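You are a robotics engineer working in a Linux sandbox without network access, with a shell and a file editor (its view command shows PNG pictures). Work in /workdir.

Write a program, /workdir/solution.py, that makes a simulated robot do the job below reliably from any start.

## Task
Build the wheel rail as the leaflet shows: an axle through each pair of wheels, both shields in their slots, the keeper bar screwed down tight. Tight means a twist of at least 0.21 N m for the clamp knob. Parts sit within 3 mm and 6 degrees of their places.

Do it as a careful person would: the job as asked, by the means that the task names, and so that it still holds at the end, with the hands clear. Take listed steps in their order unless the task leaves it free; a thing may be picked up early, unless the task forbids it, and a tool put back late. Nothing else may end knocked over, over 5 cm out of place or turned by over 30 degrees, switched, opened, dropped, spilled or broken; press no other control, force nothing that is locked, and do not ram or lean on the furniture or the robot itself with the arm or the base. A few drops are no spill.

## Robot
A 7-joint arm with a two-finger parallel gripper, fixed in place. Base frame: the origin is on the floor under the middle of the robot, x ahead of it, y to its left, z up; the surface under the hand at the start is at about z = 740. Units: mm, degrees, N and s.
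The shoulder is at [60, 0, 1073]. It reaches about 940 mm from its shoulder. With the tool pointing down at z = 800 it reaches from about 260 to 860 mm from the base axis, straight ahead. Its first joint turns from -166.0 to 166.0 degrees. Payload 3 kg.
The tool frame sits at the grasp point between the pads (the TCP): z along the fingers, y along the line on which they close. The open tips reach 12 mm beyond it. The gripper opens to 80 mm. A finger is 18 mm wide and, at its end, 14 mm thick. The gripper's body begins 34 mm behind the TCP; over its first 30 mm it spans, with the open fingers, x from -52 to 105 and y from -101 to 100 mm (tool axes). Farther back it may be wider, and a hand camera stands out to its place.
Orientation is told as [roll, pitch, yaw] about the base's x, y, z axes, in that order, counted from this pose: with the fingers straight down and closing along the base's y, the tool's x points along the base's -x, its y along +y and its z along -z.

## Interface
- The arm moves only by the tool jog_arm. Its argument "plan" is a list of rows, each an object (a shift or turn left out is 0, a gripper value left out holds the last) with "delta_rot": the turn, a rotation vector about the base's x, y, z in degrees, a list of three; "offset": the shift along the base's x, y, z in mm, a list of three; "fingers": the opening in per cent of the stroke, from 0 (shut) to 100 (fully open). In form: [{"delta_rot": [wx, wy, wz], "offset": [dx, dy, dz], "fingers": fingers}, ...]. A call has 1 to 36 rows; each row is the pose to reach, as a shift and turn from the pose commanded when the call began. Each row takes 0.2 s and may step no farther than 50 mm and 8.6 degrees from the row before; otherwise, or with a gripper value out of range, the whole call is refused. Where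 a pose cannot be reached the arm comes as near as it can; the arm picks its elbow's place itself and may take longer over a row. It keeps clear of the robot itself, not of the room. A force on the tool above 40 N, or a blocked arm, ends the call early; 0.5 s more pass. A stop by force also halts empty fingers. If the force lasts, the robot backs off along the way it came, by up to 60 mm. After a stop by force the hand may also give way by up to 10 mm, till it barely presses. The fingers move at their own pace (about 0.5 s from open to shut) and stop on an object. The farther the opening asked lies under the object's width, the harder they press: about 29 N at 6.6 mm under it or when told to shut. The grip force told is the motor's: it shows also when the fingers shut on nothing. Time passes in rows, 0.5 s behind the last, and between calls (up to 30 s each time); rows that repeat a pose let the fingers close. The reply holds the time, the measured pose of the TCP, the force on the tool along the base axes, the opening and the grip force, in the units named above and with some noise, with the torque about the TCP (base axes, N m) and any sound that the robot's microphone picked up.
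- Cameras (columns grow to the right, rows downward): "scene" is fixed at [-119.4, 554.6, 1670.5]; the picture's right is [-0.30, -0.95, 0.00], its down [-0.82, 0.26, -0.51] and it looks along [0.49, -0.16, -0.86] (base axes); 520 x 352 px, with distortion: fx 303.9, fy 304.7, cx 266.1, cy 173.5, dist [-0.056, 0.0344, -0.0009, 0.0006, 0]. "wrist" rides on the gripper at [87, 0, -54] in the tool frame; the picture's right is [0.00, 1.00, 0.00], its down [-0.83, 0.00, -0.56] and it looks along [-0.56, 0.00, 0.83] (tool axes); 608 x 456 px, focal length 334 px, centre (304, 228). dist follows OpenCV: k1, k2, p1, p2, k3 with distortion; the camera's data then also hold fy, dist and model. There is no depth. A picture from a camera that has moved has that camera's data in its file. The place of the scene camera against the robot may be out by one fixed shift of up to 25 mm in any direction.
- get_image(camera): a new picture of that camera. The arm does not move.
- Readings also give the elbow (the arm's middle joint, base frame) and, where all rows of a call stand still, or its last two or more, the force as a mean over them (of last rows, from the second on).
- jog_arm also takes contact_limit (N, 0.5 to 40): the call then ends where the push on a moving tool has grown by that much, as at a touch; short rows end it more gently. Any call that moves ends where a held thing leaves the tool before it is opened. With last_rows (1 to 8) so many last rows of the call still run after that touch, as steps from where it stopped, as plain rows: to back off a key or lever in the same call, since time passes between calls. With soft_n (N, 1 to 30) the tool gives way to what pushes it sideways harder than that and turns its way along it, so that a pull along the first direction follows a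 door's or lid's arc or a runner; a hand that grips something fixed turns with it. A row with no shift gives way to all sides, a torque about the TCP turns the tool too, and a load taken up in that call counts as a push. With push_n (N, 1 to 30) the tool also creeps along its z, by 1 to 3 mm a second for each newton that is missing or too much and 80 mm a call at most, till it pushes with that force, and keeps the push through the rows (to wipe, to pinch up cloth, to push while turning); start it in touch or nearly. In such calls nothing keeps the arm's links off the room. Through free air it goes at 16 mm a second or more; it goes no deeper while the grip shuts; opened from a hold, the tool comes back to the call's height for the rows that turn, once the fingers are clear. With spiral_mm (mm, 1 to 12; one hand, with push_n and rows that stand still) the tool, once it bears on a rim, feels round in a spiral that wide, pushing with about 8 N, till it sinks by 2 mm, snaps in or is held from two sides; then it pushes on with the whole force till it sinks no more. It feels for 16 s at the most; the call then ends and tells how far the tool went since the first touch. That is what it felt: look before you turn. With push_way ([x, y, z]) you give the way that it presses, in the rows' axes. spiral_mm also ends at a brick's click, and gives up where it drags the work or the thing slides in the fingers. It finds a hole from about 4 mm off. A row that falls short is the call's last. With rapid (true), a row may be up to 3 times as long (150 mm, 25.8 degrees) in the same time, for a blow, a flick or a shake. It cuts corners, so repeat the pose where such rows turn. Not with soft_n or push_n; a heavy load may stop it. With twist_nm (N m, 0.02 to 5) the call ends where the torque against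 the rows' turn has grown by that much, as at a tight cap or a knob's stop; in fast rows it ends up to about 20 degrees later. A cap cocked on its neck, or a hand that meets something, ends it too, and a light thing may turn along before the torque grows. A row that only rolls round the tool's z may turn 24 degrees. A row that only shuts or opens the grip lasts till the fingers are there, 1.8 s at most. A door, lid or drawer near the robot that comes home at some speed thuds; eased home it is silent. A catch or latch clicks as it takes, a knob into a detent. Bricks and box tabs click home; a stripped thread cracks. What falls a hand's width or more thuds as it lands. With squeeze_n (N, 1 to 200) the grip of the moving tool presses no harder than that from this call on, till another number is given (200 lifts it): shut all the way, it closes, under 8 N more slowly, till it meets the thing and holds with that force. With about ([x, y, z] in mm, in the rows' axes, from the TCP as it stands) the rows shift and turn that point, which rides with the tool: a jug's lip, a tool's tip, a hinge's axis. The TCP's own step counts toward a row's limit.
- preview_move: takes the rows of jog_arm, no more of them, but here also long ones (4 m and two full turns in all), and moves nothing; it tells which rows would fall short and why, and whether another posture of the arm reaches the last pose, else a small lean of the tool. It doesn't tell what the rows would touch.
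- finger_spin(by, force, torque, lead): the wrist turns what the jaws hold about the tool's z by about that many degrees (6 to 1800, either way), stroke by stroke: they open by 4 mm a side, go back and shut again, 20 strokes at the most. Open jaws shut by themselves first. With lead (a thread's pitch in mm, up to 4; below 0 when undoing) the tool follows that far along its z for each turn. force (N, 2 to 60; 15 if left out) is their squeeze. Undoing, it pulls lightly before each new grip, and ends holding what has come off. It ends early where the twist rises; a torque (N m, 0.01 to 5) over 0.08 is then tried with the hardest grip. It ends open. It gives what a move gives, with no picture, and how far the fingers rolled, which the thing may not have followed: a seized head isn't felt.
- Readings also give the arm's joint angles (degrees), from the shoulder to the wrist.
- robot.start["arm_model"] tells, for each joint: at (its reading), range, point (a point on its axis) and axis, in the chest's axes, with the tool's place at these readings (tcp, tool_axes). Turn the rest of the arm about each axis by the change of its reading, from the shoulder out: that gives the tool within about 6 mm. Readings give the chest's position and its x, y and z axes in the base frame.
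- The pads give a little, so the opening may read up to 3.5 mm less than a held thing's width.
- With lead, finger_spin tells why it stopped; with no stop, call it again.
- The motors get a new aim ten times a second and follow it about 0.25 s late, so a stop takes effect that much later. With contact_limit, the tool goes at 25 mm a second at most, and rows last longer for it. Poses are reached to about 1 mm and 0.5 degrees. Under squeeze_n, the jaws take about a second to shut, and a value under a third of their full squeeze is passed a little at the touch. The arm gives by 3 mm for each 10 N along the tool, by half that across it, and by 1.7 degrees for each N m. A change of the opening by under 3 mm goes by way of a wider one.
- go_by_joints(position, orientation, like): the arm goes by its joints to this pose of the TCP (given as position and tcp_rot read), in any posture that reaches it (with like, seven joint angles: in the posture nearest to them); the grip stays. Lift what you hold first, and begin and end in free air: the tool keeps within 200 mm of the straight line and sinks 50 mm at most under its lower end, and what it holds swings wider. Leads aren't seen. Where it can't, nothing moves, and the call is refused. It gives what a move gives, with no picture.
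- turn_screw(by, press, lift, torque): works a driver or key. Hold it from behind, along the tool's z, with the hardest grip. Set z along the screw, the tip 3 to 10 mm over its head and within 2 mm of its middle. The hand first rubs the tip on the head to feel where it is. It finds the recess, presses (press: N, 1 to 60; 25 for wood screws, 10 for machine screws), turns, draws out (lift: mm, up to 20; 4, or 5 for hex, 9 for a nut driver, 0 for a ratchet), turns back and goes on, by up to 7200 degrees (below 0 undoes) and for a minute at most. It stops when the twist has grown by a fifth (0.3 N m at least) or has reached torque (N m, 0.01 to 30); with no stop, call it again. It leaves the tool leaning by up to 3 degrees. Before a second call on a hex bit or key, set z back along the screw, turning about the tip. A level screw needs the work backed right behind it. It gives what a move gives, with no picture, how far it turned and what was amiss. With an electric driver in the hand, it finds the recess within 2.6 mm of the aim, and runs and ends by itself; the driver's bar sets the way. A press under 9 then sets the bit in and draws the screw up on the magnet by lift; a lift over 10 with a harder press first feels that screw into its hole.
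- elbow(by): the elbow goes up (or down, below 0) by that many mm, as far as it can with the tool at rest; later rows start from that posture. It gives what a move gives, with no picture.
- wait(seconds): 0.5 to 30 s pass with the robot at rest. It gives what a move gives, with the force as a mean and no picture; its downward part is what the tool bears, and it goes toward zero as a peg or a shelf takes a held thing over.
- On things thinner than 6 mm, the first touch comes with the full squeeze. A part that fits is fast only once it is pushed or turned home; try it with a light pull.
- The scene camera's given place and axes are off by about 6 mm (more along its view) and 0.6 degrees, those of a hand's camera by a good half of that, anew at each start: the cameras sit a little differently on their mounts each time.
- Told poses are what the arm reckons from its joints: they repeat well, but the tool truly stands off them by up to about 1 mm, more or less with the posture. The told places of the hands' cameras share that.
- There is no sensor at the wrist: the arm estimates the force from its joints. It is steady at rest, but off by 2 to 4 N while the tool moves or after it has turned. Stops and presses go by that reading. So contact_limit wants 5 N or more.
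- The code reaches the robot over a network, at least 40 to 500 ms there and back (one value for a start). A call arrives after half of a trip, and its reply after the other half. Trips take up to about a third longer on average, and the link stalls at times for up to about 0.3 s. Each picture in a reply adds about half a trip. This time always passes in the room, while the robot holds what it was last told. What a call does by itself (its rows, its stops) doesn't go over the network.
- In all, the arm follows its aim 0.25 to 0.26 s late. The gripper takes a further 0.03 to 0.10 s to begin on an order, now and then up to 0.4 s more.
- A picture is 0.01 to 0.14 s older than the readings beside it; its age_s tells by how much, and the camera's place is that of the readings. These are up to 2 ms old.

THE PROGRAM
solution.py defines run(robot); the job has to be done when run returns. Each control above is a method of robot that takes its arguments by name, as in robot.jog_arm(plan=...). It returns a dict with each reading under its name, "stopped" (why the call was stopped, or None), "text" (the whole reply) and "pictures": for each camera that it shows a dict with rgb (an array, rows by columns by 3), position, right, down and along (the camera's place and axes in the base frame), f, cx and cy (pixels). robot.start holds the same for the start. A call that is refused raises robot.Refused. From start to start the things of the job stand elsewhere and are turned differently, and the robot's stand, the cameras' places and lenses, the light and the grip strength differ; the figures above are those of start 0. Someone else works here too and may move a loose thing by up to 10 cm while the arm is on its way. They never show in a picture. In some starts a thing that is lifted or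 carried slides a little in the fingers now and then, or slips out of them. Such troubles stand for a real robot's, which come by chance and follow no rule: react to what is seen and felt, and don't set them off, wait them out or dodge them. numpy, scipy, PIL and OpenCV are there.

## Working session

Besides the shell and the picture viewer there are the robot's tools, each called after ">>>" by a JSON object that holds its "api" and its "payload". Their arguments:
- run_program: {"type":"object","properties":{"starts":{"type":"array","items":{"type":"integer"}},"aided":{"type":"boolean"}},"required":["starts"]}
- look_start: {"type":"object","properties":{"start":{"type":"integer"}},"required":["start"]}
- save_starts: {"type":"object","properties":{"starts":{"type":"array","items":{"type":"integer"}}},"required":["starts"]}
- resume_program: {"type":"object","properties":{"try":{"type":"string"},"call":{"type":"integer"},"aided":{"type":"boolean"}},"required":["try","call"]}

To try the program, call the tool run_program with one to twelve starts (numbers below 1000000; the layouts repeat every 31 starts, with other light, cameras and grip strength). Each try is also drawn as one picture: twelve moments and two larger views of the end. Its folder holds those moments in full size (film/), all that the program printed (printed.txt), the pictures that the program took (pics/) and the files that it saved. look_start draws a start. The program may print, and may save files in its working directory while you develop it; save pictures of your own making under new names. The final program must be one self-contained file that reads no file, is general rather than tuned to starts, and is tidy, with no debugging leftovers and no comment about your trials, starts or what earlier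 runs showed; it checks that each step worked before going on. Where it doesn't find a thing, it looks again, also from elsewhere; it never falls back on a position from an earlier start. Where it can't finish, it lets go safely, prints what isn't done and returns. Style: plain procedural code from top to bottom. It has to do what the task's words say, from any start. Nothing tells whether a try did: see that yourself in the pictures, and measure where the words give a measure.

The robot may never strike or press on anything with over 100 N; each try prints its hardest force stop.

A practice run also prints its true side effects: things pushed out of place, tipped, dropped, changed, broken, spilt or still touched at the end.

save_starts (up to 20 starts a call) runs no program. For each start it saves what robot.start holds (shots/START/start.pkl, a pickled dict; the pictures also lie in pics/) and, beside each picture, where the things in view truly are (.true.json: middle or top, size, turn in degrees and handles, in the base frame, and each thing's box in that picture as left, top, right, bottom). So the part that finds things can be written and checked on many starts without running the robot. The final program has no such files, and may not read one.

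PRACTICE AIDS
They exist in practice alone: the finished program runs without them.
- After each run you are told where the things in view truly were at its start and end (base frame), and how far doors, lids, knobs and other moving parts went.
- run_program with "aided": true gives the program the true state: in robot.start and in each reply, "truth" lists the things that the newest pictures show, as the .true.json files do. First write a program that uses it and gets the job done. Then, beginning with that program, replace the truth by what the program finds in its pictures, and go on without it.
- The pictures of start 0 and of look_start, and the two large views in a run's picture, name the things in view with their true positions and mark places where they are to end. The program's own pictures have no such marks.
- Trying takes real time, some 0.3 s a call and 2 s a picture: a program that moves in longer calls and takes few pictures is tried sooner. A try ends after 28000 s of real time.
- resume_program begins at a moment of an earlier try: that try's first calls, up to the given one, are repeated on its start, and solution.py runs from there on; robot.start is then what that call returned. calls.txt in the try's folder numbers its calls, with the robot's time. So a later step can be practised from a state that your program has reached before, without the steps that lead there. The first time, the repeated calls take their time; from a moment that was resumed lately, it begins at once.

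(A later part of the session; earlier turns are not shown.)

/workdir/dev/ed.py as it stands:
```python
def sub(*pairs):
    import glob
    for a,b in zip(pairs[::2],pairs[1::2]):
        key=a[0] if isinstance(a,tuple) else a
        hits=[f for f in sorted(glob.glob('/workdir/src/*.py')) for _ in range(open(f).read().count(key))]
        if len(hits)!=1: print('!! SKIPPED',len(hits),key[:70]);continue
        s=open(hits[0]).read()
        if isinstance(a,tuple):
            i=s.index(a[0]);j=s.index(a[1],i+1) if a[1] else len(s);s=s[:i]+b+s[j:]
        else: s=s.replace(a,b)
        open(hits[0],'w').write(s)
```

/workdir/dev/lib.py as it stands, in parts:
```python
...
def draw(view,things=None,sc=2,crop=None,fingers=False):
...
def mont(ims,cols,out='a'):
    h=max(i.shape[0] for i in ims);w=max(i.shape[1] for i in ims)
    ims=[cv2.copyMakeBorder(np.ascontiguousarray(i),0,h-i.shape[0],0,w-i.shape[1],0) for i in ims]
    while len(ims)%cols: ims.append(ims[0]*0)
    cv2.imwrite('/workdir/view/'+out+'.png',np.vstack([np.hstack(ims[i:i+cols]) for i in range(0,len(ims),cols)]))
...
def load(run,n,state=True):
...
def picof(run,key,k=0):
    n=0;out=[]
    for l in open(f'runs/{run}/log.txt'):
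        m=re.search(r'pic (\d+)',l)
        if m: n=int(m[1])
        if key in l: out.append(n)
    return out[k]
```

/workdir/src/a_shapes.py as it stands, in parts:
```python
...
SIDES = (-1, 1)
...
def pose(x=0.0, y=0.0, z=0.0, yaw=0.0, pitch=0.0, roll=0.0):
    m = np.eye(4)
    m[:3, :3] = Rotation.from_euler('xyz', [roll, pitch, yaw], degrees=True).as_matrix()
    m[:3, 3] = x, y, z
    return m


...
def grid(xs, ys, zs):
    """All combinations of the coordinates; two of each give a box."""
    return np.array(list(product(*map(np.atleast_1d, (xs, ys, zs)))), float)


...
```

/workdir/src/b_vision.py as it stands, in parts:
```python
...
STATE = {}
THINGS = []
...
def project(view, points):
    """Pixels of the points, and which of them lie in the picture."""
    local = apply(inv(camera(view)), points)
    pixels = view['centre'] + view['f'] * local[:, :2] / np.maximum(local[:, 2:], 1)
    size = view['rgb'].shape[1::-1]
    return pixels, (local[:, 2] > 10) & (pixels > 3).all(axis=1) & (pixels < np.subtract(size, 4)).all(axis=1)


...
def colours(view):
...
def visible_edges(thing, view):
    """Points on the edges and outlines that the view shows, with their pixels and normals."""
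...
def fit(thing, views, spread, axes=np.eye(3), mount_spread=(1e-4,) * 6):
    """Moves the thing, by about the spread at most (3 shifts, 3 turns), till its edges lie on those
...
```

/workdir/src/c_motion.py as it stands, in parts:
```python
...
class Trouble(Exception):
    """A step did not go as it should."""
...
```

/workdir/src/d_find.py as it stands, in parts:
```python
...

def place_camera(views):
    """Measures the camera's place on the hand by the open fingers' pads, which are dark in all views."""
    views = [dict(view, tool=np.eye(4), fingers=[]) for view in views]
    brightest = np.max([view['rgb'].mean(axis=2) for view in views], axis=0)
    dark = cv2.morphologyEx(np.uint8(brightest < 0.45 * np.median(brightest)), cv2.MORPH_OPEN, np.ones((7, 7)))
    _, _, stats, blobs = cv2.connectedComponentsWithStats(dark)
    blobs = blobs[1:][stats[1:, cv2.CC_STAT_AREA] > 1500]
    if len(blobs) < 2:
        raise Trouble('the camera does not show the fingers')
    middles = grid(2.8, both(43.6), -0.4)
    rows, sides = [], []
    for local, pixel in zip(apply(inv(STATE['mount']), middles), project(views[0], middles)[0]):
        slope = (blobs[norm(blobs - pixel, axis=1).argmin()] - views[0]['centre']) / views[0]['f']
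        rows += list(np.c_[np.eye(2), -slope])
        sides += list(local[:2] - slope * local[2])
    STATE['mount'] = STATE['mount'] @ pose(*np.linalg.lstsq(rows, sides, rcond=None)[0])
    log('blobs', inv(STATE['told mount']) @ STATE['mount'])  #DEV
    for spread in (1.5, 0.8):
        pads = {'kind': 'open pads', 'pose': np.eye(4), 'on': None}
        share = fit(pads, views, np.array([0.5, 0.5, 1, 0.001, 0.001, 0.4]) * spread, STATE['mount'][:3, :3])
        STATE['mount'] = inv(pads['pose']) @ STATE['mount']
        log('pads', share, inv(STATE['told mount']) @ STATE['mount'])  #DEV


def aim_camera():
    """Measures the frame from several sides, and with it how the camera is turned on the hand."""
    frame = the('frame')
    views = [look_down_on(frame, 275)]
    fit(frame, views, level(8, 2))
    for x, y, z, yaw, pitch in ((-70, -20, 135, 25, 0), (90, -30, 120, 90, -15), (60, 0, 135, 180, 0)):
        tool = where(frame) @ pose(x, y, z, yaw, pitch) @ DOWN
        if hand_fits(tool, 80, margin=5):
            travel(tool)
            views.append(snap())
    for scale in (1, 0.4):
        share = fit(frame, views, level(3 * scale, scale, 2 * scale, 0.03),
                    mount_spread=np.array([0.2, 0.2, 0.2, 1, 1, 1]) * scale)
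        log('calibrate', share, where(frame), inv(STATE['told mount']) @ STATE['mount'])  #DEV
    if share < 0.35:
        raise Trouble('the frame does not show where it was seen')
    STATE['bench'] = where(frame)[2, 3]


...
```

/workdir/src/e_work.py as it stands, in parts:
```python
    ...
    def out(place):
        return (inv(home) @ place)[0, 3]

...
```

View /workdir/view/a.png

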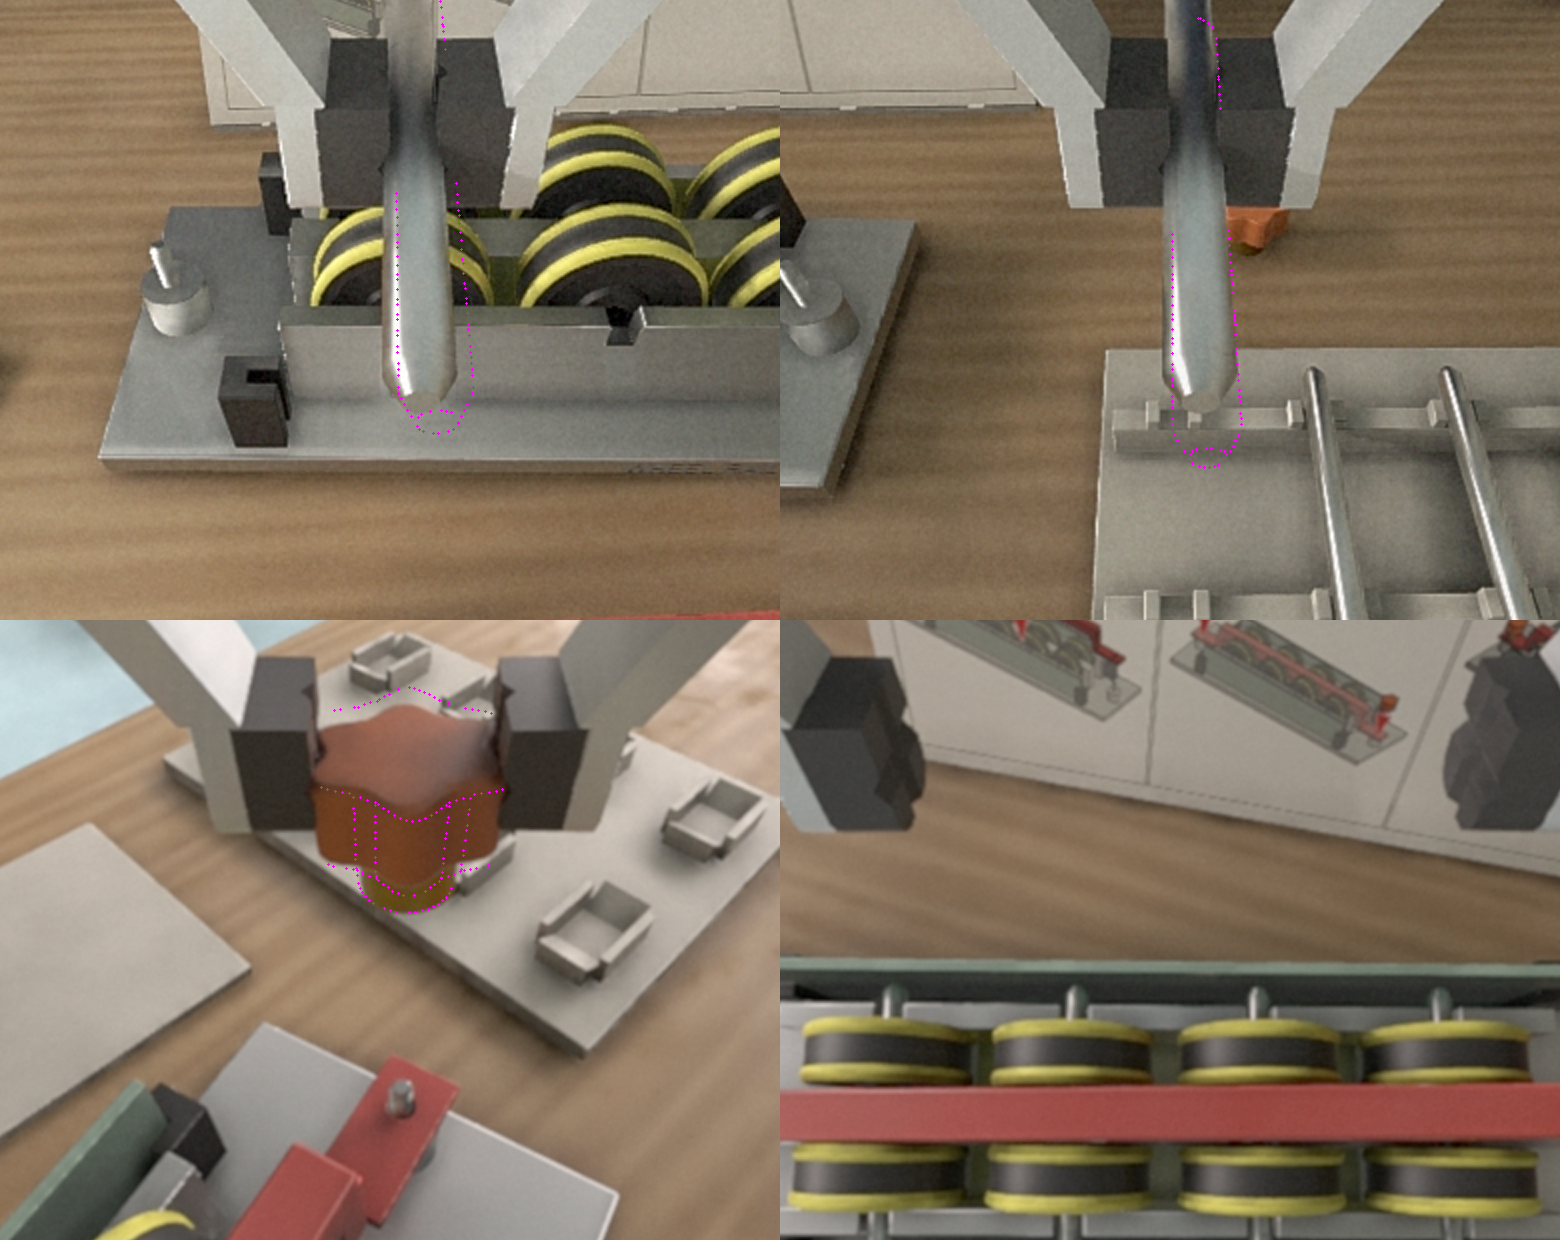

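```bash
cd /workdir; for r in runs/01[4-9]* runs/02*; do echo ${r#runs/} $(grep -h "blobs\|pads\|calibrate" $r/log.txt | sed -n '1p;3p;5p' | cut -d' ' -f2- | sed 's/\(calibrate ....\) \[[^]]*\]/\1/; s/-\?0.00 -\?0.00//g'); done 2>/dev/null | sort -u -t_ -k2,2 | sort -u -k2,5 | cut -c1-150; cat > /tmp/v.py <<'E'
exec(open('dev/lib.py').read())
ims=[]
for run in ['025_start52','025_start47','025_start29']:
    vs=[load(run,n) for n in range(1,6)]; load(run,6)
    v=dict(vs[0],tool=np.eye(4),fingers=[]); THINGS.clear()
    ims.append(draw(v,[{'kind': 'open pads', 'pose': np.eye(4), 'on': None}],sc=2.6,crop=(20,0,600,170)))
    print(json.load(open(sorted(glob.glob(f'runs/{run}/pics/*wrist.json'))[1])))
mont(ims,1)
E
python /tmp/v.py
```

```text
015_start19
019_start28 blobs [-0.03 0.73 -3.75 0.00] pads 0.48 [-0.06 0.72 -3.72 -0.18] calibrate 0.69 [0.13 1.07 -3.92 0.24 -0.19 -0.28]
016_start28 blobs [-0.03 0.74 -3.75 0.00] pads 0.48 [-0.06 0.71 -3.72 -0.17] calibrate 0.70 [0.15 1.00 -3.89 0.20 -0.21 -0.28]
014_start9 blobs [-0.17 1.30 7.91 -0.00] pads 0.59 [-0.23 1.14 7.87 -0.13] calibrate 0.87 [-0.27 1.72 7.67 0.38 0.05 -0.06]
016_start20 blobs [-0.34 1.07 -3.15 0.00] pads 0.54 [0.02 1.01 -3.24 0.41] calibrate 0.83 [0.57 0.56 -3.22 -0.27 -0.31 0.34]
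022_start16 blobs [-0.45 2.16 -3.30 -0.00] pads 0.55 [-0.33 2.13 -3.27 0.20] calibrate 0.84 [-1.01 1.94 -3.28 -0.12 0.39 -0.09]
021_start16 blobs [-0.46 2.17 -3.29 -0.00] pads 0.55 [-0.35 2.13 -3.29 0.18] calibrate 0.84 [-1.11 2.08 -3.31 -0.07 0.39 -0.16]
020_start21 blobs [-0.54 0.21 3.41 -0.00] pads 0.56 [-0.76 0.07 3.41 -0.32] calibrate 0.82 [-0.83 0.08 3.51 -0.01 0.02 -0.46]
016_start5 blobs [-0.56 2.82 -6.34 0.00] pads 0.58 [-0.19 2.85 -6.14 0.30] calibrate 0.84 [-0.37 2.88 -6.33 0.08 0.05 0.28]
014_start19 blobs [-0.63 2.14 7.81 0.00] pads 0.56 [-0.66 2.07 7.84 -0.02] calibrate 0.84 [-0.40 2.08 7.74 0.01 -0.10 0.12]
019_start3 blobs [-1.09 -1.39 -5.05 -0.00] pads 0.56 [-1.17 -1.51 -5.12 -0.15] calibrate 0.83 [-0.58 -1.70 -4.93 -0.10 -0.23 -0.04]
016_start3 blobs [-1.09 -1.41 -5.06 -0.00] pads 0.57 [-1.17 -1.50 -5.10 -0.15] calibrate 0.84 [-0.85 -1.77 -5.14 -0.10 -0.16 -0.01]
020_start17 blobs [-1.10 1.83 -0.43 0.00] pads 0.58 [-1.15 1.70 -0.44 -0.08] calibrate 0.83 [-0.77 1.35 -0.38 -0.16 -0.22 -0.21]
025_start30 blobs [-1.15 -1.73 -1.17 -0.00] pads 0.54 [-1.42 -1.85 -1.25 -0.28] calibrate 0.81 [-1.00 -2.19 -1.29 -0.12 -0.20 -0.13]
024_start17 blobs [-1.15 2.00 -0.38 0.00] pads 0.58 [-1.15 1.69 -0.45 -0.08] calibrate 0.82 [-0.79 1.43 -0.35 -0.12 -0.21 -0.17]
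022_start10 blobs [-1.31 4.63 4.39 0.00] pads 0.61 [-1.36 4.63 4.41 -0.09] calibrate 0.87 [-1.13 5.15 4.22 0.36 -0.12 0.21]
021_start10 blobs [-1.31 4.63 4.40 0.00] pads 0.60 [-1.33 4.62 4.39 -0.07] calibrate 0.86 [-1.18 5.21 4.26 0.37 -0.11 0.16]
024_start2 blobs [-1.46 3.15 -1.66 -0.00] pads 0.59 [-1.67 2.30 -1.43 -0.09] calibrate 0.86 [-1.62 3.02 -1.66 0.40 -0.04 -0.03]
016_start1 blobs [-1.46 4.23 0.28 -0.00] pads 0.43 [-1.41 4.30 0.26 0.16] calibrate 0.70 [-2.20 4.14 0.14 -0.12 0.43 -0.10]
019_start1 blobs [-1.46 4.24 0.28 -0.00] pads 0.44 [-1.42 4.29 0.26 0.16] calibrate 0.71 [-2.44 4.21 0.18 -0.07 0.45 -0.31]
022_start2 blobs [-1.50 3.12 -1.58 -0.00] pads 0.59 [-1.67 2.29 -1.45 -0.09] calibrate 0.87 [-1.66 2.95 -1.61 0.40 -0.01 -0.05]
022_start12 blobs [-1.62 2.35 3.34 0.00] pads 0.57 [-1.77 2.27 3.37 -0.16] calibrate 0.83 [-1.23 1.85 3.43 -0.23 -0.18 -0.07]
024_start12 blobs [-1.62 2.36 3.34 0.00] pads 0.57 [-1.76 2.26 3.37 -0.16] calibrate 0.83 [-1.11 1.77 3.38 -0.27 -0.21 -0.03]
021_start12 blobs [-1.64 2.95 3.29 0.00] pads 0.56 [-1.76 2.27 3.38 -0.16] calibrate 0.84 [-1.27 1.80 3.42 -0.26 -0.18 -0.07]
025_start25 blobs [-1.65 0.50 2.09 0.00] pads 0.54 [-1.59 0.39 2.06 0.08] calibrate 0.78 [-1.51 0.68 1.96 0.29 -0.09 -0.32]
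021_start2 blobs [-1.65 2.73 -1.28 -0.00] pads 0.60 [-1.67 2.30 -1.42 -0.09] calibrate 0.87 [-1.65 3.03 -1.62 0.41 -0.01 -0.03]
020_start2 blobs [-1.65 2.74 -1.28 -0.00] pads 0.57 [-1.67 2.29 -1.44 -0.09] calibrate 0.88 [-1.84 3.04 -1.63 0.42 0.04 -0.10]
014_start0 blobs [-1.79 2.22 -4.43 -0.00] pads 0.44 [-1.62 2.25 -4.38 0.30] calibrate 0.69 [-1.38 2.43 -4.55 0.20 -0.08 0.36]
019_start0 blobs [-1.80 2.22 -4.43 -0.00] pads 0.45 [-1.63 2.25 -4.36 0.30] calibrate 0.69 [-1.43 2.44 -4.51 0.17 -0.06 0.39]
016_start4 blobs [-1.81 0.22 -3.77 0.00] pads 0.45 [-1.79 0.20 -3.79 0.01] calibrate 0.71 [-1.88 0.37 -4.05 0.11 0.02 0.03]
016_start27 blobs [-2.02 1.37 -1.12 0.00] pads 0.59 [-2.25 1.32 -1.12 -0.29] calibrate 0.85 [-1.80 1.38 -1.11 0.07 -0.24 -0.32]
025_start23 blobs [-2.18 0.36 5.53 0.00] pads 0.57 [-1.91 0.15 5.48 0.43] calibrate 0.85 [-2.26 0.08 5.59 -0.03 0.04 0.26]
025_start41 blobs [-2.52 -3.26 6.42 0.00] pads 0.58 [-2.51 -3.53 6.41 0.12] calibrate 0.84 [-3.01 -3.09 6.07 0.34 0.13 -0.01]
025_start26 blobs [-2.80 0.39 2.80 0.00] pads 0.58 [-2.88 0.35 2.81 -0.07] calibrate 0.85 [-1.90 0.95 2.52 0.42 -0.50 -0.01]
023_start24 blobs [-3.37 2.14 -0.61 -0.00] pads 0.52 [-3.46 1.01 -0.55 0.11] calibrate 0.76 [-2.76 1.50 -0.83 0.30 -0.29 0.23]
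016_start8 blobs [-4.41 0.70 3.82 -0.00] pads 0.60 [-4.45 0.61 3.78 0.03] calibrate 0.85 [-4.09 0.69 3.56 0.06 -0.23 0.10]
016_start6 blobs [-5.08 1.83 -3.04 -0.00] pads 0.51 [-5.18 1.80 -3.10 0.05] calibrate 0.74 [-4.73 2.50 -3.37 0.38 -0.14 0.14]
019_start6 blobs [-5.08 1.84 -3.05 -0.00] pads 0.51 [-5.18 1.81 -3.08 0.05] calibrate 0.73 [-4.79 2.48 -3.41 0.39 -0.11 0.18]
025_start29 blobs [0.46 3.36 3.92 -0.00] pads 0.61 [0.20 3.32 3.91 -0.47] calibrate 0.86 [0.25 3.32 3.89 0.01 -0.09 -0.48]
020_start14 blobs [0.56 1.22 5.52 0.00] pads 0.56 [0.56 1.12 5.46 -0.11] calibrate 0.85 [0.31 1.45 5.26 0.13 -0.02 -0.18]
024_start14 blobs [0.57 1.24 5.53 0.00] pads 0.57 [0.56 1.12 5.44 -0.12] calibrate 0.88 [0.38 1.49 5.37 0.19 -0.04 -0.21]
024_start18 blobs [0.83 -3.45 0.86 0.00] pads 0.61 [1.08 -3.65 1.10 0.08] calibrate 0.87 [1.38 -3.41 1.16 0.13 -0.03 0.16]
020_start18 blobs [0.99 -3.40 1.19 0.00] pads 0.61 [1.11 -3.65 1.10 0.09] calibrate 0.86 [1.22 -3.40 1.16 0.14 -0.00 0.16]
016_start15 blobs [1.51 4.91 -8.55 0.00] pads 0.59 [1.63 4.54 -8.66 0.13] calibrate 0.86 [0.73 4.48 -8.69 -0.04 0.23 0.01]
023_start22 blobs [2.04 3.13 -2.01 0.00] pads 0.54 [2.20 3.11 -2.11 0.04] calibrate 0.76 [2.21 2.67 -1.96 -0.25 -0.06 -0.13]
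023_start11 blobs [2.77 -0.64 -4.57 -0.00] pads 0.61 [2.71 -0.75 -4.67 -0.21] calibrate 0.86 [3.05 -0.74 -4.61 -0.00 -0.08 -0.11]
024_start11 blobs [2.77 -0.64 -4.58 -0.00] pads 0.60 [2.71 -0.75 -4.65 -0.21] calibrate 0.85 [3.11 -0.65 -4.55 0.03 -0.10 -0.15]
014_start13 blobs [3.67 -1.83 -3.22 0.00] pads 0.50 [3.91 -1.86 -3.16 0.13] calibrate 0.72 [4.27 -1.36 -3.57 0.35 -0.21 0.03]
019_start13 blobs [3.67 -1.83 -3.23 0.00] pads 0.50 [3.91 -1.86 -3.15 0.14] calibrate 0.70 [4.14 -1.25 -3.67 0.43 -0.15 0.06]
025_start47 blobs [3.70 5.75 3.70 -0.00] pads 0.23 [2.66 5.04 3.49 -0.79] calibrate 0.50 [2.80 6.41 2.53 1.19 -0.21 -0.37]
025_start52 blobs [4.24 3.33 0.12 0.00] pads 0.26 [4.41 2.82 -1.70 -0.13] calibrate 0.60 [4.12 3.60 -2.06 0.53 0.25 -0.06]
016_start7 blobs [4.32 -0.71 -5.45 0.00] pads 0.58 [4.55 -0.81 -5.53 0.04] calibrate 0.82 [4.47 -0.81 -5.61 0.04 0.02 0.12]
{'position': [311.3, 294.4, 1179.5], 'right': [-0.7594, 0.6505, -0.0013], 'down': [0.6295, 0.7354, 0.2506], 'along': [0.164, 0.1895, -0.9681], 'f': 333.8, 'cx': 304.0, 'cy': 228.0, 'age_s': 0.053}
{'position': [430.6, 108.0, 1179.5], 'right': [-0.2802, 0.9599, 0.0007], 'down': [0.9303, 0.2714, 0.2469], 'along': [0.2368, 0.0699, -0.969], 'f': 333.8, 'cx': 304.0, 'cy': 228.0, 'age_s': 0.027}
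{'position': [331.6, 273.8, 1179.5], 'right': [-0.7096, 0.7046, -0.0025], 'down': [0.6823, 0.688, 0.2471], 'along': [0.1757, 0.1736, -0.969], 'f': 333.8, 'cx': 304.0, 'cy': 228.0, 'age_s': 0.046}
```

View /workdir/view/a.png

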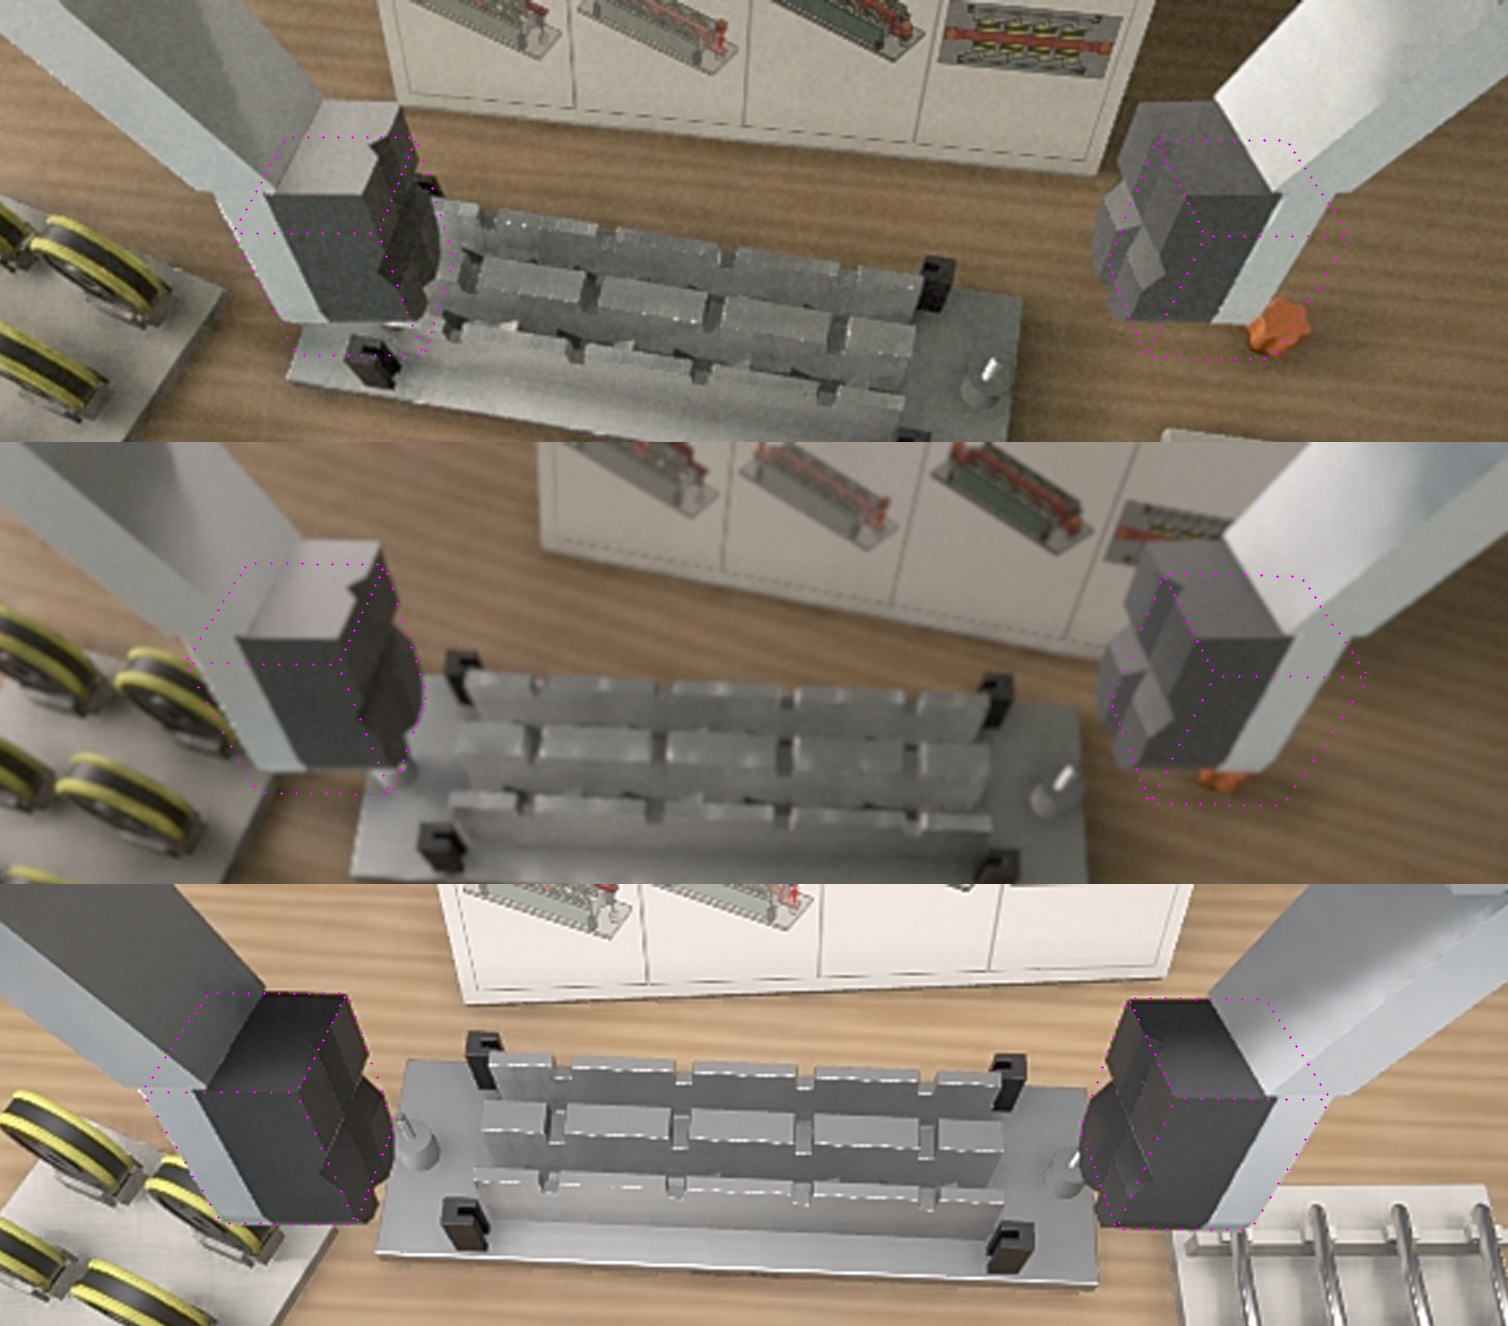

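```bash
cd /workdir; cat > /tmp/e.py <<'E'
exec(open('dev/ed.py').read())
sub(("def place_camera(views):","def aim_camera"),'''def place_camera(views):
    """Measures the camera's place on the hand by the open fingers' pads, whose edges stay put in all views."""
    views = [dict(view, tool=np.eye(4), fingers=[]) for view in views]
    pads, axes = {'kind': 'open pads', 'pose': np.eye(4), 'on': None}, STATE['mount'][:3, :3]
    steps = [norm(cv2.morphologyEx(view['tones'], cv2.MORPH_GRADIENT, np.ones((3, 3))), axis=2) for view in views]
    steady = np.sqrt(np.percentile(steps, 25, axis=0))
    points = visible_edges(pads, views[0])[0]
    shifts = grid(np.arange(-13, 13, 0.5), np.arange(-13, 13, 0.5), np.arange(-18, 18)) @ axes.T
    scores = sum(map_coordinates(steady, project(views[0], shifts + point)[0].T[::-1], order=0) for point in points[::2])
    pads['pose'] = pose(*shifts[scores.argmax()])
    log('blobs', inv(STATE['told mount']) @ inv(pads['pose']) @ STATE['mount'])  #DEV
    for spread in (1.5, 0.8):
        share = fit(pads, views, np.array([0.5, 0.5, 1, 0.001, 0.001, 0.4]) * spread, axes)
        STATE['mount'], pads['pose'] = inv(pads['pose']) @ STATE['mount'], np.eye(4)
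        log('pads', share, inv(STATE['told mount']) @ STATE['mount'])  #DEV
    if share < 0.25:
        raise Trouble('the camera does not show the fingers')


''')
E
python /tmp/e.py; cat > dev/t_pads.py <<'E'
exec(open('dev/lib.py').read())
seen=set()
for r in sorted(glob.glob('runs/01[4-9]*')+glob.glob('runs/0[2-9]*'))[::-1]:
    s=r.split('start')[-1]
    if s in seen or not os.path.exists(r+'/v005.pkl') or 'pads' not in open(r+'/log.txt').read(): continue
    seen.add(s); vs=[load(r[5:],n) for n in range(1,6)]; out=[]
    log=lambda *a: out.append(a)
    t=time.time(); place_camera(vs)
    was=[l for l in open(r+'/log.txt') if ' pads ' in l][-1]; w=np.array(list(map(float,re.search(r'\[(.*)\]',was)[1].split())))
    print(s,was.split()[2],'%.2f'%out[-1][1],'%.1f %.1f'%(norm(out[-1][2][:3,3]-w[:3]),norm((out[-1][2]-out[0][1])[:3,3])),end=' | ')
print(time.time()-t)
E
python dev/t_pads.py
```

```text
52 0.26 0.40 11.4 0.4 | 47 0.23 0.33 12.2 0.4 | 41 0.58 0.42 8.7 0.8 | 30 0.54 0.54 0.0 0.5 | 29 0.61 0.39 8.7 0.6 | 26 0.58 0.44 8.9 0.6 | 25 0.54 0.33 8.9 0.7 | 23 0.57 0.35 5.1 0.9 | 2 0.59 0.41 9.3 0.5 | 18 0.61 0.42 8.5 0.2 | 17 0.58 0.39 6.1 0.9 | 14 0.57 0.39 4.9 1.6 | 12 0.57 0.57 0.0 0.7 | 11 0.60 0.50 9.7 0.2 | 24 0.52 0.39 9.6 0.9 | 22 0.54 0.42 9.6 0.3 | 16 0.55 0.43 9.8 0.6 | 10 0.61 0.44 8.6 0.2 | 9 0.60 0.41 8.4 0.6 | 21 0.56 0.37 8.8 0.6 | 6 0.51 0.39 9.9 0.6 | 3 0.56 0.56 0.0 0.2 | 28 0.48 0.43 10.0 0.3 | 27 0.60 0.39 9.5 0.2 | 13 0.50 0.37 9.9 0.5 | 1 0.44 0.41 9.3 0.4 | 0 0.45 0.40 10.1 0.3 | 8 0.60 0.60 0.0 0.2 | 7 0.58 0.43 10.0 0.3 | 5 0.58 0.47 10.1 0.3 | 4 0.45 0.39 10.1 0.6 | 20 0.54 0.44 9.6 0.5 | 15 0.59 0.59 0.0 0.4 | 19 0.56 0.40 8.3 0.4 | 0.8137052059173584
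```

```bash
cd /workdir; cat > /tmp/e.py <<'E'
exec(open('dev/ed.py').read())
sub(("    steps = [norm(cv2.morphologyEx(view['tones']","    pads['pose'] = pose(*shifts"),'''    steps = [norm(cv2.morphologyEx(view['tones'], cv2.MORPH_GRADIENT, np.ones((3, 3))), axis=2) for view in views]
    steady = np.log(np.percentile(steps, 25, axis=0) + 5)
    light = np.log(np.median([view['rgb'].mean(axis=2) for view in views], axis=0) + 8)
    shifts = grid(np.arange(-13, 13, 0.5), np.arange(-13, 13, 0.5), np.arange(-18, 18)) @ axes.T

    def mean_at(image, points):
        return np.mean([map_coordinates(image, project(views[0], shifts + point)[0].T[::-1], order=0, mode='nearest')
                        for point in points], axis=0)

    metal, rubber = (grid(8.8, np.outer(SIDES, ys).ravel(), (-5, -1, 3, 8)) for ys in ((50.3, 53), (45.5, 48.3)))
    scores = mean_at(steady, visible_edges(pads, views[0])[0][::2]) + mean_at(light, metal) - mean_at(light, rubber)
''',
"by the open fingers' pads, whose edges stay put in all views.","by the open fingers' dark pads, which stay put in all views.")
E
python /tmp/e.py; python dev/t_pads.py
```

```text
52 0.26 0.57 4.3 0.3 | 47 0.23 0.48 4.0 0.2 | 41 0.58 0.57 0.0 0.6 | 30 0.54 0.54 0.0 0.5 | 29 0.61 0.61 0.0 0.9 | 26 0.58 0.58 0.0 0.3 | 25 0.54 0.54 0.0 0.2 | 23 0.57 0.57 0.0 0.6 | 2 0.59 0.59 0.0 0.7 | 18 0.61 0.62 0.0 0.4 | 17 0.58 0.58 0.0 0.6 | 14 0.57 0.57 0.0 0.6 | 12 0.57 0.57 0.0 0.7 | 11 0.60 0.60 0.0 0.8 | 24 0.52 0.52 0.0 0.4 | 22 0.54 0.54 0.0 0.3 | 16 0.55 0.55 0.0 0.4 | 10 0.61 0.60 0.0 0.5 | 9 0.60 0.59 0.0 0.3 | 21 0.56 0.57 0.0 0.5 | 6 0.51 0.51 0.0 0.3 | 3 0.56 0.56 0.0 0.2 | 28 0.48 0.48 0.0 0.4 | 27 0.60 0.60 0.0 0.3 | 13 0.50 0.51 0.0 0.5 | 1 0.44 0.45 0.0 0.3 | 0 0.45 0.45 0.0 0.8 | 8 0.60 0.60 0.0 0.2 | 7 0.58 0.57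 0.0 0.5 | 5 0.58 0.58 0.0 0.4 | 4 0.45 0.46 0.0 0.3 | 20 0.54 0.54 0.0 0.6 | 15 0.59 0.59 0.0 0.4 | 19 0.56 0.56 0.0 0.2 | 1.0379078388214111
```

```bash
cd /workdir; cat > /tmp/v.py <<'E'
exec(open('dev/lib.py').read())
ims=[]
for run in ['024_start2','024_start12','024_start14','024_start18']:
    n=picof(run,'sought shield') if run!='024_start18' else picof(run,'slipped')+4
    for k in (2,1,0):
        v=load(run,n-k); im=v['rgb'][:,:,::-1].astype('B').copy(); m=colours(v)['green']; im[m&(np.indices(m.shape).sum(0)%4==0)]=(255,0,255); ims.append(cv2.resize(im[::-1,::-1],None,fx=.8,fy=.8))
mont(ims,3)
E
python /tmp/v.py; grep "fallen shield" runs/024_start14/log.txt | head -14 | cut -c1-100
```

```text
62 fallen shield 0.72 0.97 150 True [565.5 490.8 747.2 -86.8 -0.23 132.2]
62 fallen shield 0.43 0.97 304 True [559.9 491.3 757.5 -62.3 0.81 132.0]
62 fallen shield 0.51 0.99 312 True [563.6 491.1 748.3 -70.8 -0.24 132.1]
62 fallen shield 0.32 0.98 315 True [557.9 490.9 756.3 -55.4 0.43 132.1]
62 fallen shield 0.23 0.95 311 True [555.1 485.5 758.5 -35.1 -0.06 131.5]
62 fallen shield 0.71 0.98 259 True [566.0 490.2 750.2 -80.6 -0.35 132.3]
62 fallen shield 0.17 0.92 291 False [559.6 488.2 756.0 -45.6 -0.38 128.5]
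62 fallen shield 0.39 0.95 303 False [551.7 476.7 757.1 -11.2 -1.07 132.1]
62 fallen shield 0.28 0.65 306 True [567.9 499.5 766.7 15.1 0.42 132.3]
62 fallen shield 0.09 0.93 268 False [565.0 482.7 761.5 20.9 -0.10 126.9]
62 fallen shield 0.63 0.00 228 False [528.1 474.9 770.4 14.5 -0.04 -48.1]
62 fallen shield 0.00 0.00 0 True [370.7 277.0 768.7 0.00 -0.00 -46.7]
62 fallen shield 0.42 0.26 313 False [538.9 468.1 866.7 -5.06 -1.03 132.0]
110 fallen shield 0.26 0.99 113 True [560.8 488.5 753.0 -60.8 -0.49 132.1]
```

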